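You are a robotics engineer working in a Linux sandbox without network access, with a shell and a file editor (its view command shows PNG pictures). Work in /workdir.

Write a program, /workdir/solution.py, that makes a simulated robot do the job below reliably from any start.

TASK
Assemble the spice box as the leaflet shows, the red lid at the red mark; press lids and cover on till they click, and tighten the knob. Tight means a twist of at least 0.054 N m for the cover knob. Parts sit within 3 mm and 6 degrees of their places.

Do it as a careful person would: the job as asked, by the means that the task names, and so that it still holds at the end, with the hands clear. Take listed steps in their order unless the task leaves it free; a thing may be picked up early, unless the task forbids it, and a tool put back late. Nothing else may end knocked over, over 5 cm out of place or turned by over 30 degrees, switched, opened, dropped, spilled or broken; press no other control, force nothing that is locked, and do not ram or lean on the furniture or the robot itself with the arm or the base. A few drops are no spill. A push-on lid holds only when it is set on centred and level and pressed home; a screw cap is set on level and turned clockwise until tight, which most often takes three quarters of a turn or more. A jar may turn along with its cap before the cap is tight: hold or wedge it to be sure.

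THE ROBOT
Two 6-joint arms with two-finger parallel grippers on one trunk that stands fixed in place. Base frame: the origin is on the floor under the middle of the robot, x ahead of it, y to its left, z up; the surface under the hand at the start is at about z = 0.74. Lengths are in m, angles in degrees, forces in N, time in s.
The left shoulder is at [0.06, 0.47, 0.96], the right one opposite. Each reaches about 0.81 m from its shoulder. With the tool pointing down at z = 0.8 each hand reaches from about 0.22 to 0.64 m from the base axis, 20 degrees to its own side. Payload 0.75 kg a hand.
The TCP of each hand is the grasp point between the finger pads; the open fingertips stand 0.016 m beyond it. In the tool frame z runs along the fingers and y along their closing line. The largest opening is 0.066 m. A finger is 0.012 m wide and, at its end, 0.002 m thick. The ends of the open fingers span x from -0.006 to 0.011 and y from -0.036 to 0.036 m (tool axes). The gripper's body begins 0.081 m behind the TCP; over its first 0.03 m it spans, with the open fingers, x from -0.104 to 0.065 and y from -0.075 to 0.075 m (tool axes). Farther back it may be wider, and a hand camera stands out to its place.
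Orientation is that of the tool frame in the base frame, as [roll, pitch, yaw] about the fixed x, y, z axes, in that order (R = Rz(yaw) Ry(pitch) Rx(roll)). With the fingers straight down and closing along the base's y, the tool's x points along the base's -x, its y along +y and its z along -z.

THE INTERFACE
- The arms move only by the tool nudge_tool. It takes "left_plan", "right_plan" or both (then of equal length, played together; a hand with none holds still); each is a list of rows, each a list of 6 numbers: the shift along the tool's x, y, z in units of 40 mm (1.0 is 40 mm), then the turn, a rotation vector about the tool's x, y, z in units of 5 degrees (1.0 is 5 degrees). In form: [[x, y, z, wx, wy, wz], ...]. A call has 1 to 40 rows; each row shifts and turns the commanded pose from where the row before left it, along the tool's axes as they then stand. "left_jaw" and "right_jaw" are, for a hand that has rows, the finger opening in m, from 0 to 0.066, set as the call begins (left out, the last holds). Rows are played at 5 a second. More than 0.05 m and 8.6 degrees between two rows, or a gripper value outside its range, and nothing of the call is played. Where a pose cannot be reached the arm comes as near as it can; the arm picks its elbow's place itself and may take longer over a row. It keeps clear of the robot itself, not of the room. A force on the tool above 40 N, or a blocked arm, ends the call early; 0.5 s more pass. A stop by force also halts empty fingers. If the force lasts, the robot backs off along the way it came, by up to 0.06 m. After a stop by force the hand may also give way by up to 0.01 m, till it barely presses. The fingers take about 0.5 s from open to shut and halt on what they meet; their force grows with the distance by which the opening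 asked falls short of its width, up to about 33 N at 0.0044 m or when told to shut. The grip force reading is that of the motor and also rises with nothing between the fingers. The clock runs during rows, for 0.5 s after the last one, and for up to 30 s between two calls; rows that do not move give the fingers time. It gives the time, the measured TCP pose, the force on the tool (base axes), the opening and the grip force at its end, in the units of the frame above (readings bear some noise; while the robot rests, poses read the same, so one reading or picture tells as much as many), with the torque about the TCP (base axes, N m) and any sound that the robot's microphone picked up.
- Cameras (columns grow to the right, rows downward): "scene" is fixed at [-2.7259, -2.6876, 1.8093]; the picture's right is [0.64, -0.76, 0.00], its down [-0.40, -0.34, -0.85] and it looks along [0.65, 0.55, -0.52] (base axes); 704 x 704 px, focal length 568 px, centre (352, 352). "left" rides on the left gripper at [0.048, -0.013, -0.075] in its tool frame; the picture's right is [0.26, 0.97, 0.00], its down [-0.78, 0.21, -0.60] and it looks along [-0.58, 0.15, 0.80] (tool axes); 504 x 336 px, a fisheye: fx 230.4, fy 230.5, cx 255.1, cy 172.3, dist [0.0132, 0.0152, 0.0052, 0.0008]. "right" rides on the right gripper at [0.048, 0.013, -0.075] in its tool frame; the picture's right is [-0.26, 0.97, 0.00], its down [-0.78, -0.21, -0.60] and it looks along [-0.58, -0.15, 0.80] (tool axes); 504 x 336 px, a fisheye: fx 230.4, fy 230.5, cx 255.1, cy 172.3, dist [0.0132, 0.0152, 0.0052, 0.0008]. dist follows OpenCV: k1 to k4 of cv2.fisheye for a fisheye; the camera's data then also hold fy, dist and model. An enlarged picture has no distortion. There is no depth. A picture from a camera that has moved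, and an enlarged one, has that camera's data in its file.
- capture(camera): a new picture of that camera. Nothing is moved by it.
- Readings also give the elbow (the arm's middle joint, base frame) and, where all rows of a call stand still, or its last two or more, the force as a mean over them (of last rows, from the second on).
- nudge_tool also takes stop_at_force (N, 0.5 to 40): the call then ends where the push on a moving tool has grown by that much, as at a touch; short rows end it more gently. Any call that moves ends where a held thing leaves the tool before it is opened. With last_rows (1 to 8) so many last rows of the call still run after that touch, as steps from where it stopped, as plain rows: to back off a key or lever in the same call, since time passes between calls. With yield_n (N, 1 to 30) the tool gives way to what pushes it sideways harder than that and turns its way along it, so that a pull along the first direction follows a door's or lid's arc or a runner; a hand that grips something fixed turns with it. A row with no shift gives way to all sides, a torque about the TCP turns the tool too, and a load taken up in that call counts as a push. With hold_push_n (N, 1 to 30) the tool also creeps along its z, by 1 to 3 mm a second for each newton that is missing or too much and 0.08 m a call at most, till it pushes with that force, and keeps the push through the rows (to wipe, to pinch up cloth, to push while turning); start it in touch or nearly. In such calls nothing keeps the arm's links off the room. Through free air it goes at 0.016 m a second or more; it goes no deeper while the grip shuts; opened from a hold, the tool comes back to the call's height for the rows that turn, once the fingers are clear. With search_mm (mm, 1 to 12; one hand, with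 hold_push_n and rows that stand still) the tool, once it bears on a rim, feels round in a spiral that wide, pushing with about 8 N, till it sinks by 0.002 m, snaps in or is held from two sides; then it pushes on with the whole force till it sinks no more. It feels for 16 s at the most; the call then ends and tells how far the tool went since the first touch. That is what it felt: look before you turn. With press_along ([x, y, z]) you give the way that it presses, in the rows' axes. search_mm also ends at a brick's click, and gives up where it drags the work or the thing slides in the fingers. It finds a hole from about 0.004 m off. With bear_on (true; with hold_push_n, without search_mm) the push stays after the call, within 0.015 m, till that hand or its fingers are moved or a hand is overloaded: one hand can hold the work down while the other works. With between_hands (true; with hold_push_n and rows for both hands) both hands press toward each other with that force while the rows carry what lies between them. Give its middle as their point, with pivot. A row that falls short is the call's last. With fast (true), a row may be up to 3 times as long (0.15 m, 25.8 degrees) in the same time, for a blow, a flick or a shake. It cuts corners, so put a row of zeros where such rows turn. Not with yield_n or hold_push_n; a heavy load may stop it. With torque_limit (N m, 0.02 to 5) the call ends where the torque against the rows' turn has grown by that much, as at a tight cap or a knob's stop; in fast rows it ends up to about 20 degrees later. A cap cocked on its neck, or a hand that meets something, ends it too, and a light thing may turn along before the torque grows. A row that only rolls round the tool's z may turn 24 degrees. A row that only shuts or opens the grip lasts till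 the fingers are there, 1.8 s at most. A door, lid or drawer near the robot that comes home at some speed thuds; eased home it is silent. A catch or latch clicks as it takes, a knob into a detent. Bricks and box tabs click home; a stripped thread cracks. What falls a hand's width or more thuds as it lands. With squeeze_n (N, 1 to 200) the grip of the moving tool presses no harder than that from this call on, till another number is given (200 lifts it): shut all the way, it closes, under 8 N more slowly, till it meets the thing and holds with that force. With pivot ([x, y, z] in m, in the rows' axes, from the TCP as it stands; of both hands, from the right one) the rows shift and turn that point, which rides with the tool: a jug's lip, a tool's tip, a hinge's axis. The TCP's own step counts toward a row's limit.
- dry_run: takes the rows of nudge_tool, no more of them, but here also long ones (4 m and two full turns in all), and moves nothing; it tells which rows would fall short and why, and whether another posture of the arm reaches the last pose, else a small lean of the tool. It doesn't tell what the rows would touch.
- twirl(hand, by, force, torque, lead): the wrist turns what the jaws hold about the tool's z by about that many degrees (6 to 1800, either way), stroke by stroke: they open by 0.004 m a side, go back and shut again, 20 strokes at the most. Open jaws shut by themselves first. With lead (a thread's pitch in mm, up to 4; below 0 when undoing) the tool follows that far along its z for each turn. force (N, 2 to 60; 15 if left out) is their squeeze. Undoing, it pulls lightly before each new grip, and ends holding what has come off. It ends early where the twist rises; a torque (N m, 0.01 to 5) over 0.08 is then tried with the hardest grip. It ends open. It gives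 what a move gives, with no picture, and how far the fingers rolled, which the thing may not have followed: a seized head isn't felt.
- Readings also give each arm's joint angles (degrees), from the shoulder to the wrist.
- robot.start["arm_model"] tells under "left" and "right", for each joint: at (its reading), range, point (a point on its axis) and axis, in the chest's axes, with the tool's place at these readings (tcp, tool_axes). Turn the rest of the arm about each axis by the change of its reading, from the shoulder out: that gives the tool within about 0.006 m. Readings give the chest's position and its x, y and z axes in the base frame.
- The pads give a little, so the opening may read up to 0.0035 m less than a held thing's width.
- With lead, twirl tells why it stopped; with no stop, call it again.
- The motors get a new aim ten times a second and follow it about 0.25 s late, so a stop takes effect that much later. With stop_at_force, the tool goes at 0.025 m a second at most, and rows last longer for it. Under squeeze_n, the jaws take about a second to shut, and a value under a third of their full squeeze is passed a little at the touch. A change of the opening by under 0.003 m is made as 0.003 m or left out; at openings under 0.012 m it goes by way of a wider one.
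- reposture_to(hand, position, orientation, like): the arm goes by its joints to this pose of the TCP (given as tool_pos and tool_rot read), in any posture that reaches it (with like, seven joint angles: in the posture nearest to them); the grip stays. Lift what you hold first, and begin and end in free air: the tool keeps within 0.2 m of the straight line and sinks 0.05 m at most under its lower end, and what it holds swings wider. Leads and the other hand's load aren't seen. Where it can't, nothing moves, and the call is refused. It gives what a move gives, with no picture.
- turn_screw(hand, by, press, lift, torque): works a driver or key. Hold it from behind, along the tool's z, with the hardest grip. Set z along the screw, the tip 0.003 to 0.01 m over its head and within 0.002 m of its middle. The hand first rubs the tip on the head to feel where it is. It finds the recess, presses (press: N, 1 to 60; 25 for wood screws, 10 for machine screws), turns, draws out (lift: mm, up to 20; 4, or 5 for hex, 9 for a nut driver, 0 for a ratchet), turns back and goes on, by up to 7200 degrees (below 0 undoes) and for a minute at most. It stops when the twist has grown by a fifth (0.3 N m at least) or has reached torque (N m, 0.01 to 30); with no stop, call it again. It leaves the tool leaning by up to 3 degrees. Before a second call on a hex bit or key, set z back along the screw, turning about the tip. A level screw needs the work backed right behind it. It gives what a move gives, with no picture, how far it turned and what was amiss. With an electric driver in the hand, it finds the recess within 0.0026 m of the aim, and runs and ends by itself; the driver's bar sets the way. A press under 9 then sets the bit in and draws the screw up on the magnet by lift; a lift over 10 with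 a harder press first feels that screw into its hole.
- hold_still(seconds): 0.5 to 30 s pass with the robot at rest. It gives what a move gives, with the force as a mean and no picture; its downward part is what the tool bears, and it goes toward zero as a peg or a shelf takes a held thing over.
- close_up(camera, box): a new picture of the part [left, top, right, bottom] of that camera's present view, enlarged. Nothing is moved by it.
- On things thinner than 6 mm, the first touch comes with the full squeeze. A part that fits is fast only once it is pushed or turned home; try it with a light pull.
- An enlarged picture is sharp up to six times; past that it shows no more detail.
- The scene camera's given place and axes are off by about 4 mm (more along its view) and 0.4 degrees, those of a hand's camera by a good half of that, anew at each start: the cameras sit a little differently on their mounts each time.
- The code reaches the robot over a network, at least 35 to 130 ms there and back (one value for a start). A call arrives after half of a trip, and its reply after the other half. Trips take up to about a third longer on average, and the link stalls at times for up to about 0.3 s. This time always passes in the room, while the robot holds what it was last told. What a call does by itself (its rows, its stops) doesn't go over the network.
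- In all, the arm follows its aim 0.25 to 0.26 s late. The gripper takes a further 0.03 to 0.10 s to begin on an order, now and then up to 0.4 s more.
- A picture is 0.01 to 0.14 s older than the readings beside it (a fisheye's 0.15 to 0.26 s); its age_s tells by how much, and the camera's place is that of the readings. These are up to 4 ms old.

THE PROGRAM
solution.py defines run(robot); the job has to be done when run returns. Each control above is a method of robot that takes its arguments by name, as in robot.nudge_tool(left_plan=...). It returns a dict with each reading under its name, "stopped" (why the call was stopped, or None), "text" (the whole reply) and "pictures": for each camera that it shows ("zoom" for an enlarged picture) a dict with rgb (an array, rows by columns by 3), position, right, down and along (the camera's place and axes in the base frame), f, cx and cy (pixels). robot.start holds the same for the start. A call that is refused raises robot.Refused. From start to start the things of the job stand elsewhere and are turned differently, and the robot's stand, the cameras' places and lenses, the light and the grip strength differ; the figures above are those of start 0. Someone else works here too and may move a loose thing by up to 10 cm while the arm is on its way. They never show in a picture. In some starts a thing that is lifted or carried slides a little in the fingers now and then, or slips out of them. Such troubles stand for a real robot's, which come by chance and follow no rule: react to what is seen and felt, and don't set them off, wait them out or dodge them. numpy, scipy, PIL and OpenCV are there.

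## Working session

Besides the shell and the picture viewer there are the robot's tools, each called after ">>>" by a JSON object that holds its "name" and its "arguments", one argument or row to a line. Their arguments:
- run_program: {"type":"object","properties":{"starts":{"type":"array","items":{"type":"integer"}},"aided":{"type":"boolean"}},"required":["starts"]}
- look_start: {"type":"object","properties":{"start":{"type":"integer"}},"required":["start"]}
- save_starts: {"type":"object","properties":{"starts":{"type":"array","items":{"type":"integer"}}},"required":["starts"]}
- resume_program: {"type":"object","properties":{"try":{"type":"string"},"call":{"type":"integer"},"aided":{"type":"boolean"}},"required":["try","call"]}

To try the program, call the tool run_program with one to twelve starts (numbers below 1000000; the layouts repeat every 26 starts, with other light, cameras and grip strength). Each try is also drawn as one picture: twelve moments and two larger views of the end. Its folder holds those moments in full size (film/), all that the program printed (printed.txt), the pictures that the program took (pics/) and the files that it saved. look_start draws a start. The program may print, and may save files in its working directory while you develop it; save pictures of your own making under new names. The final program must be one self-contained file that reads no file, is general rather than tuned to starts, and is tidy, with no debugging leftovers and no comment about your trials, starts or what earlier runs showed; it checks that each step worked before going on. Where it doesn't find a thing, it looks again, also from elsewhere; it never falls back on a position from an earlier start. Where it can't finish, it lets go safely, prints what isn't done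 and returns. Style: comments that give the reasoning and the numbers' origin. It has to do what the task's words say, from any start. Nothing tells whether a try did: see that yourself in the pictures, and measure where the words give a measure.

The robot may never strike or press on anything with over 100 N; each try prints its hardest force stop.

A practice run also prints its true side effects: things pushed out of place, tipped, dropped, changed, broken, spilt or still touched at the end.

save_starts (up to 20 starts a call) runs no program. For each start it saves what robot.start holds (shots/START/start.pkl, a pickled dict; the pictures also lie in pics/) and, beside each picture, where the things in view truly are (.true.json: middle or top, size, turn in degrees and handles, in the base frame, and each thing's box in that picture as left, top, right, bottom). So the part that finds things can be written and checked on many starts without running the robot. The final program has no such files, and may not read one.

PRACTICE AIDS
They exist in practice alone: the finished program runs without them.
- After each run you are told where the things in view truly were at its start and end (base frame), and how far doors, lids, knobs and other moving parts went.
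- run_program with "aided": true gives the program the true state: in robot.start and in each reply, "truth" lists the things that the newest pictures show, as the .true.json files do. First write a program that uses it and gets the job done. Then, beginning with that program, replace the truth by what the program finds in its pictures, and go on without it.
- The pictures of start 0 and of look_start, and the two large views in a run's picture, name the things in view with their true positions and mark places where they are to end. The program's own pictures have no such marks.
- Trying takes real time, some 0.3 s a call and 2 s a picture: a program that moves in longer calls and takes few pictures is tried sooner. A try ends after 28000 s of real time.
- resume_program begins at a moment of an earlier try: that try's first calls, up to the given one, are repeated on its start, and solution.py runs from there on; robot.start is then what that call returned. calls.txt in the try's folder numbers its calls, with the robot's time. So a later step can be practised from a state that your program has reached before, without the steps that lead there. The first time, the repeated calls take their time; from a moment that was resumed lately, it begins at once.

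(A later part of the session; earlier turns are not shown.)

```bash
cd /workdir && ls && wc -l src/*.py && cat mk.sh && cat src/p1.py
```

```text
E.pkl
arm0.py
arm1.py
ba.py
base1.py
cases.pkl
clean.py
det0.py
drop.py
dv.py
e.py
e_cups.py
ed.py
exp1.py
fitset.pkl
geo.pkl
geo2.pkl
kin.py
lag.pkl
lib1.py
logw.py
mk.sh
mod1.py
mont.py
o.py
o.sh
o2.py
ov.py
ov2.py
pics
runs
shots
solution.py
src
src_v5
start0
t1.py
t10.py
t11.py
t12.py
t13.py
t14.py
t15.py
t16.py
t17.py
t18.py
t19.py
t2.py
t20.py
t21.py
t22.py
t23.py
t24.py
t25.py
t26.py
t27.py
t28.py
t29.py
t3.py
t30.py
t31.py
t32.py
t33.py
t34.py
t35.py
t36.py
t37.py
t38.py
t39.py
t4.py
t40.py
t5.py
t6.py
t7.py
t8.py
t9.py
tomo.py
v
vis0.py
  123 src/dev.py
  549 src/p1.py
  286 src/p2.py
  664 src/p3.py
 1622 total
cat src/p1.py src/p2.py src/p3.py > clean.py
cat clean.py $1 src/dev.py > solution.py && python3 -c "import solution"
"""Assemble the spice box: seven cups, seven lids, the cover and its knob.

Every part is a solid of revolution. It is found by its round edges in a hand camera's
picture and then measured by fitting its outline to an enlarged picture. The arms are
soft and their readings are some degrees off, so each arm is first calibrated on the tin,
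and a part is only let down once one picture shows both it and its seat in line.

Lengths are in m (in mm inside mm(...)), angles in degrees unless they come from a joint vector.
"""
import copy
from collections import Counter, namedtuple
from functools import partial

import cv2
import numpy as np
from numpy.linalg import norm
from scipy.ndimage import gaussian_filter1d, maximum_filter, shift as shifted
from scipy.optimize import least_squares
from scipy.spatial import Delaunay
from scipy.spatial.transform import Rotation

UP, ZERO, EYE = np.array([0., 0., 1.]), np.zeros(3), np.eye(3)
DOWN = np.diag([-1., 1., -1.])            # the tool with its fingers straight down
TABLE = 0.74                              # height of the table top, as given
AREA = np.array([[0.18, -0.50], [0.80, 0.52]])   # x, y corners of what the arms can work on


class Trouble(Exception):
    """A step did not work out; the text says what was seen or felt."""


def mm(*values):
    return np.array(values, float) / 1000


def unit(v):
    return v / (norm(v, axis=-1, keepdims=True) + 1e-12)


def turned(v):
    """Rotation matrices of rotation vectors."""
    v = np.array(v, float)
    return Rotation.from_rotvec(v.reshape(-1, 3)).as_matrix().reshape(v.shape + (3,))


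def turn_of(R):
    """Rotation vectors of rotation matrices."""
    return Rotation.from_matrix(R).as_rotvec()


def yawed(degrees):
    return turned(np.multiply.outer(np.radians(degrees), UP))


def bearing(v):
    return np.degrees(np.arctan2(v[1], v[0]))


def swing(a, b):
    """The shortest rotation from direction a to direction b."""
    n = np.cross(a, b)
    return turned(unit(n) * np.arctan2(norm(n), a @ b))


def apart(a, b):
    """Distance in plan."""
    return norm(a[..., :2] - b[..., :2], axis=-1)


def circle(radius, z, n=24):
    a = np.arange(n) * 2 * np.pi / n
    return np.c_[radius * np.cos(a), radius * np.sin(a), np.full(n, z)]


# ------------------------------------------------------------------ the parts

class Kind:
    """A sort of part. Its sizes were measured in enlarged pictures from several sides.

    profiles: (radius, height) outlines about the axis, from the foot up
    rings:    (radius, height) of the edges that show best from afar
    blocks:   (radius, top) cylinders that a hand has to keep clear of
    grip:     height of the fingertips over the foot; width: of the part between them
    opening, release: finger openings to take it and to let go between its neighbours
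    """

    def __init__(self, name, profiles, rings, blocks, grip, width, opening, release):
        self.name, self.profiles, self.rings, self.blocks = name, profiles, rings, blocks
        self.grip, self.width, self.opening, self.release = mm(grip, width, opening, release)
        self.radius, self.height = blocks.max(0)


CUP = Kind('cup', [mm((0, 0), (22.8, 0), (24.3, 1.5), (24.3, 44.2), (23.5, 45), (22.3, 45), (22.3, 4), (0, 4))],
           mm((23.3, 45)), mm((24.3, 45)), 33, 48.6, 66, 55)
LID = Kind('lid', [mm((0, 0), (19.3, 0), (21.3, 2), (21.3, 6), (25, 6), (25, 8), (24, 9), (7.5, 9), (7.5, 20.5),
                      (6, 22), (0, 22))],
           mm((24.7, 7)), mm((25, 9), (7.5, 22)), 13, 15, 30, 30)
OVERTURNED_LID = Kind('lid', LID.profiles, LID.rings, LID.blocks, 2, 50, 66, 66)       # taken by its rim
# Of the clear cover only the boss with its stud and the band round the foot show edges.
COVER = Kind('cover', [mm((13.2, 52.3), (13.2, 63.7), (12.15, 64.8), (2.9, 64.8), (2.9, 74), (2, 75), (0, 75)),
                       mm((105.6, 0), (105.6, 10.5))],
             mm((13, 64), (105.6, 1), (105.6, 10)), mm((105.6, 52), (13.2, 75)), 55, 26.4, 50, 45)
KNOB = Kind('knob', [mm((0, 0), (9, 0), (9, 12), (15, 15), (15, 24), (13, 26), (0, 26))],
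            mm((15, 21)), mm((15, 26)), 15, 30, 50, 45)
TIN = Kind('tin', [mm((0, 0), (101.5, 0), (105.5, 10), (105.5, 20.8), (101.8, 21.8), (101.8, 32), (99.6, 32),
                      (99.6, 3), (0, 3))],
           mm((100.7, 32)), mm((105.5, 21), (101.8, 32)), 0, 0, 0, 0)
SEAT_RING = mm((27.6, 3), (27.6, 14.5), (26.6, 15), (25.1, 13), (25.1, 3))
# In the tin's frame x points at the red mark: the centre seat, then the six outer ones anticlockwise.
SEATS = np.vstack([ZERO, circle(0.064, 0, 6)])
# The leaflet's order of the lids, and the seat that it shows for each.
LID_SEATS = {'white': 5, 'black': 4, 'green': 3, 'orange': 0, 'blue': 6, 'yellow': 2, 'red': 1}
# Colours as (rgb + 20) / (the table's rgb + 20), which takes out brightness and colour cast.
COLOURS = {'red': (1.16, .46, .51), 'yellow': (1.32, 1.20, .45), 'green': (.43, .94, .66), 'black': (.40, .44, .55),
           'blue': (.42, .70, 1.49), 'orange': (1.37, .87, .50), 'white': (1.35, 1.47, 1.76)}


class Part:
    """A part with its foot's centre at X and its axes R; the tin also carries what was put in it."""

    def __init__(self, kind, X, R=EYE, colour=None):
        self.kind, self.X, self.R, self.colour = kind, X, R, colour
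        self.score, self.shown = 0., 0.   # from fit(): how much of its outline was found, and how much was in sight
        self.solids = [(profile, ZERO) for profile in kind.profiles]
        self.contents = []
        self.fallen = False               # it does not stand upright on the table
        if kind is TIN:
            self.solids += [(SEAT_RING, seat) for seat in SEATS]

    def at(self, X, R=None):
        other = copy.copy(self)
        other.X, other.R = X, self.R if R is None else R
        return other

    def point(self, local):
        return self.X + local @ self.R.T

    def take_in(self, kind, place):
        self.solids = self.solids + [(profile, place) for profile in kind.profiles]
        self.contents = self.contents + [(kind, place)]

    def take_out_last(self):
        *self.contents, (kind, _) = self.contents
        self.solids = self.solids[:-len(kind.profiles)]

    def hull(self):
        return self.point(np.vstack([circle(*corner) for corner in np.vstack(self.kind.profiles)]))

    def blocks(self):
        """Rows of x, y, top, radius."""
        return np.array([[*self.point(place + top * UP), radius]
                         for kind, place in [(self.kind, ZERO)] + self.contents for radius, top in kind.blocks])


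# ------------------------------------------------------------------ the hand's shape (tool frame)

# One finger from its inner face outward, measured in the other hand's pictures.
FINGER = mm((-1.4, 0, 16.4), (8.2, 0, 16.4), (-1.4, 2.5, 16.4), (8.2, 2.5, 16.4), (-5, 8, 5), (11, 8, 5),
            (-23, 4, -45), (-23, 22, -45), (33, 4, -42), (33, 25, -42), (35, 4, -58), (35, 27, -58),
            (-28, 4, -72), (-28, 30, -72), (24, 4, -72), (24, 30, -72))
TIP_EDGES = mm(((10.6, 7.9, 5), (8.2, 2.4, 16.5)), ((8.2, 0, 16.5), (-1.4, 0, 16.3)), ((-1.4, 0, 16.3), (-11, 2.7, -10)))
PAD = mm(3.4, 0, 11.5)                    # the spot of the pads that is laid on a part's axis
# Opposite corners of the gripper's body and of the two cameras that stand out from it.
HAND_BOXES = mm(((-35, -75, -150), (35, 75, -81)), ((-104, -30, -125), (-20, 30, -81)),
                ((40, -24, -90), (55, 24, -70)), ((50, -24, -92), (65, 24, -81)))
# The robot keeps its hands off its own stand: dry runs refuse them below z = 0.825 short of x = 0.19.
STAND = np.array([0.19 - 100, 0, 0.825, 100])


def finger_points(width):
    """Points all over each of the two fingers."""
    i, j = np.triu_indices(len(FINGER), 1)
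    share = np.linspace(0, 1, 6)[:, None, None]
    P = (FINGER[i] * share + FINGER[j] * (1 - share)).reshape(-1, 3) + [0, width / 2, 0]
    return P * [1, -1, 1], P


def hand_points(width):
    boxes = [np.stack(np.meshgrid(*np.linspace(low, high, 5).T), -1).reshape(-1, 3) for low, high in HAND_BOXES]
    P = np.vstack([*finger_points(width), *boxes])
    return P[np.unique(np.round(P / 0.004), axis=0, return_index=True)[1]]


# ------------------------------------------------------------------ pictures

class View:
    """A picture with its camera's axes R and place t."""

    def __init__(self, picture):
        self.picture, self.rgb, self.f = picture, picture['rgb'], picture['f']
        self.R = Rotation.from_matrix(np.array([picture[k] for k in ('right', 'down', 'along')]).T).as_matrix()
        self.t = np.array(picture['position'], float)
        # The square root evens out the grain between dark and bright places.
        self.even = cv2.GaussianBlur(np.sqrt(self.rgb.astype(np.float32) + 6) * 16, (0, 0), 0.7)
        self.size = np.array(self.rgb.shape[1::-1])
        self.mask = np.ones(self.rgb.shape[:2], bool)

    def pixel(self, P):
        pic, X = self.picture, (P - self.t) @ self.R
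        if 'dist' in pic:
            r = np.hypot(X[..., 0], X[..., 1]) + 1e-12
            angle = np.arctan2(r, X[..., 2])
            scale = angle * np.polyval([*pic['dist'][::-1], 1], angle * angle) / r
        else:
            scale = 1 / np.maximum(X[..., 2], 1e-4)
        return X[..., :2] * scale[..., None] * [self.f, pic.get('fy', self.f)] + [pic['cx'] - .5, pic['cy'] - .5]

    def sees(self, uv, margin=2):
        i = np.round(uv).astype(int)
        inside = np.clip(i, margin, self.size - 1 - margin)
        return (i == inside).all(-1) & self.mask[inside[..., 1], inside[..., 0]]

    def sample(self, uv, image):
        return cv2.remap(image, uv.astype(np.float32), None, cv2.INTER_LINEAR, borderMode=cv2.BORDER_REPLICATE)

    def colour(self, P):
        """Median colour at those of the points that are in sight."""
        uv = self.pixel(P)
        uv = uv[self.sees(uv)]
        return np.median(self.sample(uv[None], self.rgb)[0], 0) if len(uv) else np.full(3, np.nan)

    def across(self, P, T):
        """Pixels of edge points P with tangents T, the edges' directions and their normals in the picture."""
        uv = self.pixel(P)
        along = unit(self.pixel(P + 1e-4 * T) - uv)
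        return uv, along, along[:, ::-1] * [-1, 1]

    def slope(self, P, normal):
        """Pixels along the normals for each metre that the points shift."""
        return np.stack([((self.pixel(P + 1e-5 * e) - self.pixel(P)) * normal).sum(1) / 1e-5 for e in EYE], 1)

    def aimed(self, X, radius, size):
        """The picture as if taken straight toward X, so that things near X keep their shape. Also its pixels' rays."""
        R, f = swing(self.R[:, 2], unit(X - self.t)) @ self.R, size / 2 * norm(X - self.t) / radius
        v, u = np.indices((size, size)) - (size - 1) / 2
        rays = unit(np.dstack([u, v, np.full_like(u, f)])) @ R.T
        uv = self.pixel(self.t + rays)
        view = View(dict(zip(('right', 'down', 'along'), R.T), rgb=self.sample(uv, self.rgb), position=self.t,
                         f=f, cx=size / 2, cy=size / 2))
        view.mask = self.sees(uv)
        return view, rays

    def mask_fingers(self, p, R, width):
        """Blank out the dark pixels where the fingers of a tool at p, R have to be."""
        def disc(radius):
            return cv2.getStructuringElement(cv2.MORPH_ELLIPSE, (2 * int(radius) + 1,) * 2)
        hull = np.zeros(self.mask.shape, np.uint8)
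        for P in finger_points(width):
            P = p + P @ R.T
            uv = self.pixel(P[(P - self.t) @ self.R[:, 2] > 0.008])
            cv2.fillConvexPoly(hull, cv2.convexHull(np.round(uv).astype(np.int32)), 1)
        hull = cv2.dilate(hull, disc(1 + self.f * 0.002 / 0.09))      # 2 mm to spare at the tips' distance
        smooth = cv2.GaussianBlur(self.rgb, (0, 0), 1)
        dark = (smooth.max(-1) < 85) & (np.ptp(smooth, axis=-1) < 25) & (hull > 0)
        self.mask = cv2.dilate(cv2.morphologyEx(dark.astype(np.uint8), cv2.MORPH_CLOSE, disc(3)), disc(3)) == 0
        if 'dist' in self.picture:                                    # the fisheye's corners are blank
            v, u = np.indices(self.mask.shape)
            self.mask &= np.hypot(u - self.picture['cx'], v - self.picture['cy']) < 1.08 * self.f


def edge_directions(image):
    """Edges as complex numbers of twice their angle, so that light-to-dark and dark-to-light count alike."""
    return ((cv2.Sobel(image, -1, 0, 1) / 8 + 1j * cv2.Sobel(image, -1, 1, 0) / 8) ** 2).mean(-1)


def correlate(image, weights):
    """For each cell, how well the image agrees with the weights laid round it."""
    return sum(cv2.filter2D(np.float32(half(image)), -1, np.float32(half(weights)), borderType=cv2.BORDER_CONSTANT)
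               for half in ((np.real, np.imag) if np.iscomplexobj(weights) else (np.real,)))


class Plan:
    """A wide picture laid flat on the table, where level circles are circles again."""

    HALF = 360                            # cells from the spot under the camera to the border

    def __init__(self, view):
        self.view, self.height = view, view.t[2] - TABLE
        self.cell = self.height / 220     # about one pixel, straight below the camera
        steps = np.arange(-self.HALF, self.HALF + 1) * self.cell
        self.grid = view.t + np.stack(np.meshgrid(steps, steps, -self.height, indexing='ij'), -1)[:, :, 0]
        uv = np.array([view.pixel(row) for row in self.grid], np.float32)
        self.valid = np.float32(view.sees(uv) & (apart(self.grid, view.t) < steps[-1]))
        self.inside = ((self.grid[..., :2] > AREA[0]) & (self.grid[..., :2] < AREA[1])).all(-1)
        # All edges well above the grain (4 levels) weigh the same.
        power = np.float32(abs(edge_directions(view.even)))
        flat = edge_directions(cv2.GaussianBlur(view.sample(uv, view.even), (0, 0), 0.7))
        self.edges = flat / (abs(flat) + 1e-6) * view.sample(uv, power / (power + 4 ** 2)) * self.valid

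    def ring(self, radius, z):
        """For each cell, how much of a level circle at height z above it is there as an edge (0 to 1)."""
        grow = self.height / (self.height - z)
        cells = radius * grow / self.cell
        steps = np.arange(-int(cells + 4), int(cells + 4) + 1)
        offset = steps[:, None] + 1j * steps
        band = np.exp(-0.5 * ((abs(offset) - cells) / 0.9) ** 2)
        band /= band.sum()
        score = correlate(self.edges, band * (offset / (abs(offset) + 1e-9)) ** 2)
        score /= np.maximum(correlate(self.valid, band), 0.75)        # a quarter may be out of sight
        back = np.array([[grow, 0, self.HALF * (1 - grow)], [0, grow, self.HALF * (1 - grow)]])
        return cv2.warpAffine(score, back, score.shape, flags=cv2.INTER_LINEAR | cv2.WARP_INVERSE_MAP)

    def peaks(self, score, least):
        """Cells of the best places, best first; beyond 50 degrees from the vertical they are not trusted."""
        best = (score == maximum_filter(score, int(0.04 / self.cell))) & (score > least) & self.inside
        best &= apart(self.grid, self.view.t) < 1.2 * self.height
        return sorted(zip(*np.nonzero(best)), key=lambda cell: -score[cell])

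    def places(self, kind, least):
        score = np.mean([self.ring(*ring) for ring in kind.rings], 0)
        return [self.grid[cell] for cell in self.peaks(score, least)]

    def tin(self):
        """The likeliest place and turn (but for sixths) of seven seats, empty or not, inside the tin's rim."""
        slack = int(0.006 / self.cell) | 1          # for the distortion by a camera that is some degrees off
        seat = np.max([self.ring(*ring) for ring in mm((26.5, 15), (23.3, 49), (24.7, 50))], 0)
        seat, rim = maximum_filter(seat, slack), maximum_filter(self.ring(*TIN.rings[0]), slack)
        best, turns = np.zeros_like(rim), np.zeros_like(rim)
        for turn in range(0, 60, 5):
            seats = sum(shifted(seat, -offset[:2] / self.cell, order=0) for offset in SEATS @ yawed(turn).T)
            turns[seats > best], best = turn, np.maximum(best, seats)
        return [Part(TIN, self.grid[cell], yawed(turns[cell])) for cell in self.peaks((3 * rim + best) / 10, 0.2)[:2]]

    def table_colour(self):
        near = self.inside & (self.valid > 0) & (apart(self.grid, AREA.mean(0)) < 0.35)
        return self.view.colour(self.grid[::8, ::8][near[::8, ::8]])


# ------------------------------------------------------------------ fitting outlines

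def outline(profile, eye, step):
    """Points and tangents on a solid's circles and on the two sides of its upright walls as seen from eye."""
    P, T = [], []
    for k, (radius, z) in enumerate(profile):
        if radius > 0:
            points = circle(radius, z, max(12, int(2 * np.pi * radius / step))) @ yawed(2. * k)
            P.append(points)
            T.append(unit(np.cross(UP, points)))
    for (radius, low), (upper, high) in zip(profile[:-1], profile[1:]):
        if abs(radius - upper) < 3e-4 and high - low > 0.004 and norm(eye[:2]) > 1.05 * radius:
            n = max(2, int((high - low) / step))
            heights = low + (np.arange(n) + 0.5) / n * (high - low)
            for side in (-1, 1):
                angle = bearing(eye) + side * np.degrees(np.arccos(radius / norm(eye[:2])))
                P.append(yawed(angle)[:, 0] * radius + np.outer(heights, UP))
                T.append(np.tile(UP, (n, 1)))
    return np.vstack(P), np.vstack(T)


def hidden(P, eye, profile):
    """Which points the solid hides from the eye: their sight lines cut one of its discs or cones."""
    D = unit(eye - P)
    P = P + 0.0004 * D                    # so that no point is hidden by the face that it lies on
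    a0, b0, c0 = (D[:, :2] ** 2).sum(1), (P * D)[:, :2].sum(1), (P[:, :2] ** 2).sum(1)
    result = c0 - np.minimum(b0, 0) ** 2 / (a0 + 1e-12) < profile[:, 0].max() ** 2
    a0, b0, c0, z, dz, far = (v[result] for v in (a0, b0, c0, P[:, 2], D[:, 2], norm(eye - P, axis=1)))
    cut = np.zeros(len(z), bool)
    for (r1, z1), (r2, z2) in zip(profile[:-1], profile[1:]):
        if z1 == z2:
            t = (z1 - z) / (dz + 1e-12)
            rr = a0 * t * t + 2 * b0 * t + c0
            cut |= (t > 0) & (t < far) & ((rr - r1 * r1) * (rr - r2 * r2) < 0)
        else:
            k = (r2 - r1) / (z2 - z1)
            e, f = r1 + k * (z - z1), k * dz
            a, b = a0 - f * f + 1e-12, b0 - e * f
            disc = b * b - a * (c0 - e * e)
            for side in (-1, 1):
                t = (side * np.sqrt(np.maximum(disc, 0)) - b) / a
                cut |= (disc > 1e-8) & (t > 0) & (t < far) & ((z + t * dz - z1) * (z + t * dz - z2) < 0)
    result[result] = cut
    return result


def visible_edges(view, part, others):
    """Edge points of the part, five pixels apart, that nothing known hides; and their share of its near side."""
    eye = (view.t - part.X) @ part.R
    P, T = [], []
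    for profile, place in part.solids:
        points, tangents = outline(profile, eye - place, 5 * norm(eye - place) / view.f)
        P.append(part.point(points + place))
        T.append(tangents @ part.R.T)
    P, T = np.vstack(P), np.vstack(T)
    keep, counts = np.ones(len(P), bool), []
    for body in (part, *others):
        for profile, place in body.solids:
            keep[keep] = ~hidden((P[keep] - body.X) @ body.R - place, (view.t - body.X) @ body.R - place, profile)
        counts.append(keep.sum())
    keep &= view.sees(view.pixel(P))
    return P[keep], T[keep], keep.sum() / max(1, counts[0])


def edge_profiles(view, uv, along, normal, reach):
    """Offsets (half pixels) along the normals, and for each point how clearly an edge lies at each."""
    offsets = np.arange(-int(2 * reach) - 2, int(2 * reach) + 3) * 0.5
    spots = uv[:, None] + offsets[:, None] * normal[:, None]
    values = np.mean([view.sample(spots + k * along[:, None], view.even) for k in (-1.5, 0, 1.5)], 0)
    contrast = np.sqrt(((values[:, 2:] - values[:, :-2]) ** 2).mean(-1))
    left, mid, right = contrast[:, :-2], contrast[:, 1:-1], contrast[:, 2:]
    i, j = np.nonzero((mid > left) & (mid >= right) & view.sees(spots[:, 2:-2], 0))
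    left, mid, right = left[i, j], mid[i, j], right[i, j]
    vertex = 0.5 * (left - right) / (left - 2 * mid + right - 1e-9)
    weight = mid ** 2 / (mid ** 2 + 3 ** 2)                           # the grain is about 3 levels
    edges = np.zeros_like(contrast)
    np.add.at(edges, (i, j + 1), weight * (1 - abs(vertex)))
    np.add.at(edges, (i, j + 1 + np.sign(vertex).astype(int)), weight * abs(vertex))
    return offsets[1:-1], edges


def best_step(J, offsets, edges, mean, prior, blur, starts):
    """The step of the pose that lays most points on edges, sought from several starts while the edges sharpen.

    J: pixels per step; mean, prior: what is believed of the step beforehand.
    Also returns the share of the points that then lie on an edge, less what chance gives among such clutter.
    """
    worth = min(1., 150 / len(J))         # neighbouring points tell the same, so count 150 at most
    firm, rows = np.linalg.inv(prior), np.arange(len(J))
    draws = np.random.default_rng(0).standard_normal((starts - 1, 6))
    x = np.vstack([np.zeros(6), mean + draws @ np.linalg.cholesky(prior).T])

    def lookup(table):
        u = np.clip((x @ J.T - offsets[0]) * 2, 0, len(offsets) - 1.001)
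        i = u.astype(int)
        return table[rows, i] * (1 - u + i) + table[rows, i + 1] * (u - i)
    while True:
        near, moment = (gaussian_filter1d(a, 2 * blur, axis=1, mode='constant') * 2 * blur * np.sqrt(2 * np.pi)
                        for a in (edges, edges * offsets))
        clutter = 0.15 + 0.5 * near.mean(1, keepdims=True)
        trust, target = near / (near + clutter) * worth / blur ** 2, moment / (near + 1e-6)
        for _ in range(5):
            w = lookup(trust)
            H = np.einsum('kn,ni,nj->kij', w, J, J, optimize=True) + firm
            pull = (w * (lookup(target) - x @ J.T)) @ J + (mean - x) @ firm
            x = x + 1.5 * np.linalg.solve(H, pull[..., None])[..., 0]
        merit = worth * lookup(np.log1p(near / clutter)).sum(1) - 0.5 * ((x - mean) @ firm * (x - mean)).sum(1)
        x = x[np.argsort(-merit)[:max(4, len(x) // 2)]]
        if blur <= 0.7:
            return x[0], lookup(np.minimum(near, 1))[0].mean() - np.minimum(near, 1).mean()
        blur = max(0.7, blur / 1.6)


def fit(view, part, shift, lean, others=(), axes=EYE, starts=24):
    """The part moved onto its edges in the picture, with the share of its outline found as its score.

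    shift (mm) and lean (degrees) say how far off it may be, along and about the given axes.
    """
    frame = np.kron(np.eye(2), axes)
    spread = np.r_[np.broadcast_to(shift, 3) / 1000, np.radians(np.broadcast_to(lean, 3))]
    prior = frame @ np.diag(spread ** 2) @ frame.T
    pivot = 0.8 * part.kind.height * UP   # about where the best edges and the grip are
    found = part.at(part.X)
    for stage in range(3):
        P, T, found.shown = visible_edges(view, found, others)
        if len(P) < 20:
            found.score = 0.
            break
        uv, along, normal = view.across(P, T)
        centre, J = found.point(pivot), view.slope(P, normal)
        J = np.c_[J, np.cross(P - centre, J)]
        mean = np.r_[part.point(pivot) - centre, turn_of(part.R @ found.R.T)]
        pixels = np.sqrt((J @ prior * J).sum(1).mean())
        reach, blur, tries = ((min(70, 4 + 3 * pixels), max(1.2, pixels / 3), starts), (8, 1.5, 1), (8, 0.7, 1))[stage]
        step, found.score = best_step(J, *edge_profiles(view, uv, along, normal, reach), mean, prior, blur, tries)
        found.R = turned(step[3:]) @ found.R
        found.X = centre + step[:3] - found.R @ pivot
    return found


def measure(view, part, shift, lean, others=(), axes=EYE):
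    """As fit; the cover's boss goes first, as its long band is easily drawn to other edges."""
    if part.kind is not COVER:
        return fit(view, part, shift, lean, others, axes)
    boss = part.at(part.X)
    boss.solids = part.solids[:1]
    boss = fit(view, boss, shift, lean, others, axes)
    part = fit(view, part.at(boss.X, boss.R), np.minimum(shift, 0.4), lean, others, axes)
    part.score = (part.score + boss.score) / 2
    return part



class Patch:
    """The edges within 0.1 m of X that no known thing accounts for, to find a part that may lie any way up."""

    SIZE, CELL = 400, 3                   # pixels of 0.5 mm; cells of three of them

    def __init__(self, view, X, known):
        self.view, self.rays = view.aimed(X, 0.1, self.SIZE)
        view, self.distance, self.known = self.view, norm(X - view.t), known
        new = np.uint8(view.mask)
        for thing in known:
            if thing.kind is TIN or thing.kind is COVER:
                for uv in view.pixel(visible_edges(view, thing, ())[0]):
                    cv2.circle(new, np.round(uv).astype(int), 3, 0, -1)
            elif unit(thing.X - view.t) @ view.R[:, 2] > 0.7:
                cv2.fillConvexPoly(new, cv2.convexHull(np.int32(view.pixel(thing.hull()))), 0)
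        # Thinned, so that the broad gleams on steel weigh no more than its faint outline (2 levels).
        edges = edge_directions(view.even)
        slope = np.sqrt(edges) * 16
        thin = cv2.Canny(np.int16(slope.imag), np.int16(slope.real), 12, 24, L2gradient=True) > 0
        self.edges = edges / (abs(edges) + 2 ** 2) * (thin & (new > 0))

    def spread(self, pixels):
        """The edges widened; a clear one has strength 1 (3 times the blur restores it), and so has a bunch of them."""
        edges = cv2.GaussianBlur(np.dstack([self.edges.real, self.edges.imag]), (0, 0), pixels) @ [1, 1j] * 3 * pixels
        return edges / np.maximum(1, abs(edges))

    def trace(self, profile, X, R, cell):
        """Pixels and directions of a solid's visible edges, one to a cell: edges that fall together count once."""
        eye = (self.view.t - X) @ R
        P, T = outline(profile, eye, 0.0012)
        shown = ~hidden(P, eye, profile)
        uv, _, normal = self.view.across(X + P[shown] @ R.T, T[shown] @ R.T)
        once = np.unique(np.round(uv / cell) @ [1, 1000], return_index=True)[1]
        return uv[once], (normal[once] @ [1j, 1]) ** 2

    def poses(self, part, count=5):
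        """The best poses, from sliding the outline about at three distances with its axis in 300 directions.

        These are 12 degrees apart, which is near enough for fit() to go on from.
        """
        edges, rays = (a[::self.CELL, ::self.CELL] for a in (self.spread(self.CELL), self.rays))
        profile, eye, ahead = part.kind.profiles[0], self.view.t, self.view.R[:, 2]
        centre = (profile[:, 1].min() + profile[:, 1].max()) / 2 * UP
        k = np.arange(300)                # the golden angle spreads the axes evenly
        axes = yawed(137.5 * k) @ turned(np.outer(np.arccos(1 - (k + .5) / 150), [1, 0, 0]))
        best, which, poses = np.zeros(edges.shape), np.zeros(edges.shape, int), []
        for distance in self.distance + mm(-27, 0, 27):
            for R in axes:
                uv, directions = self.trace(profile, eye + distance * ahead - R @ centre, R, self.CELL)
                cells = np.round((uv - self.SIZE / 2) / self.CELL).astype(int)
                half = abs(cells).max()
                template = np.zeros((2 * half + 1,) * 2, complex)
                template[cells[:, 1] + half, cells[:, 0] + half] = directions / len(cells) ** 0.7
                score = correlate(edges, template)
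                which[score > best], best = len(poses), np.maximum(best, score)
                poses.append((distance, R))
        peaks = (best == maximum_filter(best, 7)) & (norm(rays - ahead, axis=-1) * self.distance < 0.08)
        for cell in sorted(zip(*np.nonzero(peaks)), key=lambda cell: -best[cell])[:count]:
            distance, R = poses[which[cell]]
            R = swing(ahead, rays[cell]) @ R
            for R in (R, R @ DOWN):       # end for end it looks much the same
                yield part.at(eye + distance * rays[cell] - R @ centre, R)

    def support(self, part):
        """The share of the part's outline that is there; clutter counts as much against as for it."""
        uv, directions = self.trace(part.kind.profiles[0], part.X, part.R, 6)
        u, v = np.clip(np.round(uv).astype(int), 0, self.SIZE - 1).T
        return (self.spread(2)[v, u] * directions.conj()).real.mean()
```

```bash
cd /workdir && cat src/p2.py
```

```text
def camera_shift(view, p, R, width):
    """How far the camera sits from its given place (tool axes), from the edges of the fingertips.

    Also returns the share of those edges that was found.
    """
    share = np.linspace(0.12, 0.88, 14)[:, None]
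    P = np.vstack([a + share * (b - a) for a, b in TIP_EDGES]) + [0, width / 2, 0]
    T = np.repeat(unit(TIP_EDGES[:, 1] - TIP_EDGES[:, 0]), len(share), 0)
    P, T = np.vstack([P * [1, -1, 1], P]), np.vstack([T * [-1, 1, -1], T]) @ R.T     # normals point off the finger
    shift, zoom = ZERO, view.f / 230
    for reach in (18, 8, 3, 2):           # in pixels of the wide picture
        at = p + (P - shift) @ R.T
        uv, _, normal = view.across(at, T)
        offsets = np.arange(-reach * zoom, reach * zoom, 0.25)
        light = view.sample(uv[:, None] + offsets[:, None] * normal[:, None], view.even).mean(-1) ** 2 / 256
        rise = light[:, 6:] - light[:, :-6]
        relative = rise / (light[:, :-6] + 25)            # favours edges that begin on the black finger
        miss = offsets[3:-3][(relative if reach > 3 else rise).argmax(1)]
        good = (relative.max(1) > 0.15) & view.sees(uv)
        J, weight = -view.slope(at, normal) @ R, good
        for scale in (8, 4, 2, 1, 0.5, 0.5):              # the given place is good to about 3 mm
            step = np.linalg.solve(J.T * weight @ J + EYE / 0.003 ** 2, J.T * weight @ miss - shift / 0.003 ** 2)
            weight = good / (1 + ((J @ step - miss) / scale / zoom) ** 2) ** 2
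        shift = shift + step
    return shift, np.mean(good & (abs(J @ step - miss) < 0.7 * zoom))


# ------------------------------------------------------------------ an arm

JOINTS = [0, 1, 3, 4, 5, 6]               # the third entry of the readings is no joint
# From moving the joints to and fro: friction leaves each short of its aim by PLAY, the arm's weight
# bends it by DROOP for each metre of level lever, and it gives way with STIFFNESS (N m / rad).
PLAY = np.radians([0.27, 0.68, 0.38, 0.15, 0.24, 0.25])
DROOP = np.radians([0, 2.25, 1.3, 0, 1.5, 0])
STIFFNESS = np.array([200., 350., 350., 60., 100., 60.])


class Arm:
    """Steers an arm by the joint angles that its rows stand for, so as to allow for droop and friction.

    q are the joints as read and aim as commanded; p and R is the tool's true pose as far as known.
    """

    def __init__(self, robot, name):
        self.robot, self.name = robot, name
        model, chest = robot.start['arm_model'][name], np.array(robot.start['chest position'])
        self.q0, self.limits = np.radians(model['at'])[JOINTS], np.radians(model['range'])[JOINTS]
        self.pivots, self.axes = np.array(model['point'])[JOINTS] + chest, unit(np.array(model['axis'])[JOINTS])
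        self.p0, self.R0 = np.array(model['tcp']) + chest, Rotation.from_matrix(np.array(model['tool_axes']).T).as_matrix()
        self.shoulder = self.pivots[1]
        self.clockwise = np.sign(self.axes[5] @ self.R0[:, 2])        # the two arms count their last joints oppositely
        # The tool is turned from its reading as by a fixed error in each joint, and shifted by a fixed offset.
        self.errors, self.offset = np.zeros(6), ZERO
        self.read(robot.start)
        self.settle()
        self.wide = View(robot.start['pictures'][name])
        self.wide.R, self.wide.t = self.R.T @ self.wide.R, self.R.T @ (self.wide.t - self.p)   # kept in the tool frame
        self.camera_t, self.camera_score = self.wide.t, 0.
        self.held = None                  # the part in the fingers, in the tool frame
        self.way = np.ones(6)             # the side on which each joint's play lies after approach()
        self.trim = np.zeros(6)           # the bias of slow approaches; fast moves run on and would spoil it

    def chain(self, q):
        """Tool pose as it would be read and its Jacobian, for one or many joint vectors."""
        R, t, axes, pivots = np.broadcast_to(EYE, q.shape[:-1] + (3, 3)), ZERO, [], []
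        turns = turned(self.axes * (q - self.q0)[..., None])
        for i in range(6):
            axes.append(R @ self.axes[i])
            pivots.append(R @ self.pivots[i] + t)
            R = R @ turns[..., i, :, :]
            t = pivots[i] - R @ self.pivots[i]
        p, axes = R @ self.p0 + t, np.stack(axes, -1)
        return p, R @ self.R0, np.concatenate([np.cross(axes, p[..., None] - np.stack(pivots, -1), axis=-2), axes], -2)

    def pose(self, q):
        """The same for the true pose."""
        p, R, J = self.chain(q)
        return p + self.offset, turned(J[..., 3:, :] @ self.errors) @ R, J

    def solve(self, p, R, q, pose=None):
        """Joints for one or many poses by Newton steps from q, and whether they get there."""
        for _ in range(25):
            now_p, now_R, J = (pose or self.pose)(q)
            miss = np.concatenate([p - now_p, turn_of(R @ now_R.swapaxes(-1, -2))], -1)
            there = abs(miss).max(-1) < 2e-5
            if there.all():
                break
            Jt = J.swapaxes(-1, -2)
            step = np.linalg.solve(Jt @ J + 1e-6 * np.eye(6), Jt @ miss[..., None])[..., 0]
            q = q + step / np.maximum(1, abs(step).max(-1, keepdims=True) / 0.3)
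        return q, there & ((q > self.limits[:, 0]) & (q < self.limits[:, 1])).all(-1)

    def joints(self, p, R, q=None):
        q, there = self.solve(p, R, self.q if q is None else q)
        if not there:
            raise Trouble(f'the {self.name} arm cannot reach {p.round(3)}')
        return q

    def strain(self, p, R):
        """For many poses: 0 if easily reached, 2 with the elbow 31 degrees from straight, infinite beyond.

        Nearer to straight the arm stops short, and a wrist bent by under 20 degrees swings about.
        """
        q = np.tile(np.radians([0, 20, 80, 0, 80, 0.]), (len(p), 1))
        q[:, 0] = np.radians(bearing((p - self.shoulder).T)) * self.axes[0, 2]
        q, there = self.solve(p, R, q)
        _, _, elbow, roll, bend, _ = np.degrees(q).T
        easy = there & (elbow > 31) & (elbow < 160) & (bend > 20) & (abs(roll) < 75)
        return np.where(easy, np.maximum(0, (48 - elbow) / 12) ** 2, np.inf)

    def facing(self, X, tilt, turn=0.):
        """Tool axes with the fingers tilted from straight down, away from the shoulder and then turned."""
        lean = turned(np.multiply.outer(np.radians(tilt), [0, -1, 0]))
        return yawed(bearing(X - self.shoulder) + turn) @ lean @ DOWN

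    def eased(self, p, R):
        """The pose, leaned away from the shoulder if that is needed to keep the elbow 40 degrees from straight."""
        leans = turned(np.outer(np.radians(np.arange(25)), unit(np.cross(p - self.shoulder, UP)))) @ R
        return p, leans[np.argmax(self.strain(np.tile(p, (25, 1)), leans) < 0.45)]

    def read(self, reply):
        p = np.array(reply[self.name + '_tool_pos'])
        R = Rotation.from_euler('xyz', reply[self.name + '_tool_rot'], degrees=True).as_matrix()
        # The pose is given more finely than the joint angles, so these are worked out from it.
        self.q = self.solve(p, R, np.radians(reply[self.name + '_joint angles'])[JOINTS], self.chain)[0]
        self.width = reply[self.name + '_gripper_width']

    @property
    def p(self):
        return self.pose(self.q)[0]

    @property
    def R(self):
        return self.pose(self.q)[1]

    def load(self):
        """The held part in the base frame."""
        return self.held.at(self.p + self.R @ self.held.X, self.R @ self.held.R)

    def droop(self, q):
        return DROOP * self.chain(q)[2][2]

    def settle(self):
        """After a stop the robot aims at where it is; bias is what droop and play leave unexplained."""
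        self.aim, self.bias = self.q + self.droop(self.q), np.zeros(6)

    def send(self, aims, jaw=None, may_stop=False, **options):
        """Play one row for each joint vector. Returns the reply; an early end is trouble unless may_stop."""
        p, R, _ = self.chain(np.array([self.aim, *aims]))
        shifts = np.einsum('nji,nj->ni', R[:-1], np.diff(p, axis=0)) / 0.04
        turns = np.degrees(turn_of(R[:-1].swapaxes(1, 2) @ R[1:])) / 5
        options[self.name + '_plan'] = np.c_[shifts, turns].tolist()
        if jaw is not None:
            options[self.name + '_jaw'] = float(jaw)
        try:
            reply = self.robot.nudge_tool(**options)
        except self.robot.Refused as refusal:
            raise Trouble(f'a move was refused: {refusal}') from None
        self.aim = aims[-1]
        self.read(reply)
        if reply['stopped'] or 'out of reach' in reply['text']:
            self.settle()
            if self.held and 'left the tool' in reply['text']:
                name, self.held = self.held.kind.name, None
                raise Trouble(f'the {name} left the fingers')
            if not may_stop:
                raise Trouble(f"the {self.name} arm was stopped: {reply['stopped'] or 'out of reach'}")
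        return reply

    def follow(self, path, jaw=None):
        """Lead each joint by its play in the direction that it runs, and learn the bias from where it ends."""
        lead = np.clip(self.aim - self.q - self.droop(self.q) - self.bias, -PLAY, PLAY)
        last, reversal, running, aims = self.q, self.q, np.zeros(6), []
        for q in path:
            side = np.sign(q - last) * (abs(q - last) > np.radians(0.03))
            reversal = np.where(side * running < 0, last, reversal)
            running, lead, last = np.where(side, side, running), np.where(side, side * PLAY, lead), np.where(side, q, last)
            aims.append(last + self.droop(q) + self.bias + lead)
        self.send(aims + aims[-1:] * 2, jaw)                          # at rest by the time that a picture shows
        lag = self.aim - self.q - self.droop(self.q)
        moved = (self.q - reversal) * running > np.radians(0.1)
        self.bias = np.clip(np.where(moved, lag - lead, self.bias), lag - PLAY, lag + PLAY)

    def route(self, start, end, n):
        """n poses up to the end, on an arc round the shoulder: that stays in reach and keeps a load upright."""
        def polar(p, R):
            angle = bearing(p - self.shoulder)
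            return angle, (p - self.shoulder) @ yawed(angle), yawed(-angle) @ R
        (a0, p0, R0), (a1, p1, R1) = polar(*start), polar(*end)
        for share in np.arange(1, n + 1) / n:
            around = yawed(a0 + share * (a1 - a0))
            yield self.shoulder + around @ (p0 + share * (p1 - p0)), around @ R0 @ turned(share * turn_of(R0.T @ R1))

    def move(self, *poses, step=0.025, jaw=None):
        """Go through the poses, by at most step and 5 degrees a row."""
        path, start = [self.q], (self.p, self.R)
        for end in poses:
            n = np.ceil(max(1, norm(end[0] - start[0]) / step, np.degrees(norm(turn_of(start[1].T @ end[1]))) / 5))
            for p, R in self.route(start, end, int(n)):
                path.append(self.joints(p, R, path[-1]))
            start = end
        for i in range(1, len(path), 38):
            self.follow(path[i:i + 38], jaw)

    def travel(self, p, R, height, jaw=None):
        """Up, across with the TCP at that height or more, and down."""
        self.move(self.eased(self.p + max(0, height - self.p[2]) * UP, self.R),
                  self.eased(p + max(0, height - p[2]) * UP, R), (p, R), jaw=jaw)

    def approach(self, p, R, gain):
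        """Come down the last 16 mm in one sweep, every joint running from a known side of its play.

        This ends within about 1 mm, where small corrections would stick. gain: how much of the miss is learnt.
        """
        path = [self.joints(p + rise * UP, R) for rise in (0.016, 0.012, 0.008, 0.004, 0)]
        self.way = np.where(path[-1] < path[0], -1., 1.)
        self.way[[0, 3, 5]] = 1           # these hardly move on the way down, so they get a run of their own
        aims = np.array([q + self.droop(q) + self.trim + self.way * PLAY for q in path])
        aims -= np.outer([1, 2 / 3, 1 / 3, 0, 0], self.way * np.radians([0.3, 0, 0.2, 0.2, 0, 0.2]))
        back = aims[0] - self.way * (2 * PLAY + np.radians(0.1))
        self.send([*self.line(back, 0.02), back, *aims, aims[-1], aims[-1]])
        self.bias = self.trim = self.trim + gain * (path[-1] - self.q)

    def line(self, aim, step):
        n = int(norm(self.chain(aim)[0] - self.chain(self.aim)[0]) / step) + 1
        return list(np.linspace(self.aim, aim, n + 1)[1:])

    def sink(self, p, R, push=0., step=0.003, may_stop=False):
        """Go on down after approach(), with the joints wound up for a push (N) straight down at the end."""
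        q = self.joints(p, R)
        aim = q + self.droop(q) + self.trim + self.way * PLAY - push * self.chain(q)[2][2] / STIFFNESS
        return self.send(self.line(aim, step) + [aim] * (3 if push else 1), may_stop=may_stop)

    def roll(self, degrees, step, **options):
        """Turn the last joint alone; positive is clockwise seen from behind the hand."""
        aim = self.aim + np.radians([0, 0, 0, 0, 0, degrees * self.clockwise])
        return self.send(list(np.linspace(self.aim, aim, int(abs(degrees) / step) + 2)[1:]), **options)

    def set_jaw(self, width):
        self.send([self.aim] * 4, width)

    def park(self):
        """Wait in front of the shoulder, out of the other arm's way."""
        p = self.shoulder + [0.3, 0, 0]
        if norm(self.p - p) > 0.03:
            self.travel(p, self.facing(p, 0), TABLE + 0.17)

    def mounted(self, view):
        """Give a view its camera's true pose at the joints that it was taken with."""
        p, R, _ = self.pose(view.q)
        view.R, view.t = R @ self.wide.R, p + R @ self.camera_t
        return view

    def look(self, X=None, radius=0.):
        """A wide picture, or one enlarged round X."""
        if X is None:
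            view = View(self.robot.capture(camera=self.name)['pictures'][self.name])
        else:
            X = (X - self.p) @ self.R + self.wide.t - self.camera_t
            half = int(np.clip(self.wide.f * np.arctan(radius / norm(X - self.wide.t)), 42, 150))
            u, v = np.clip(self.wide.pixel(X), half, self.wide.size - half).astype(int).tolist()
            reply = self.robot.close_up(camera=self.name, box=[u - half, v - half, u + half, v + half])
            view = View(reply['pictures']['zoom'])
        view.q = self.q
        self.mounted(view).mask_fingers(self.p, self.R, self.width)
        return view

    def check_camera(self):
        """Find where the camera really sits on the hand; the best of several tries is kept."""
        view = self.look(self.p - 0.005 * self.R[:, 2], 0.036)
        view.mask[:] = True
        view.t = self.p + self.R @ self.wide.t
        shift, score = camera_shift(view, self.p, self.R, self.width)
        if score > self.camera_score:
            self.camera_t, self.camera_score = self.wide.t + shift, score

    def face(self, X, tilt, turn, distance=0.28):
        """Bring the camera that far from X, with X 18 degrees off the fingers' line, where they hide least."""
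        R = self.facing(X, tilt, turn)
        p = X - R @ (self.camera_t + distance * np.array([-0.31, 0, 0.95]))
        # If that is out of reach, take the nearest place on the line from the shoulder that is not.
        shifts = np.array(sorted(np.arange(-0.3, 0.2, 0.02), key=abs))
        places = p + np.outer(shifts, unit((X - self.shoulder) * [1, 1, 0]))
        strain = self.strain(places, np.broadcast_to(R, (len(places), 3, 3)))
        self.travel(places[np.argmax(strain < 0.2)], R, TABLE + 0.15)
```

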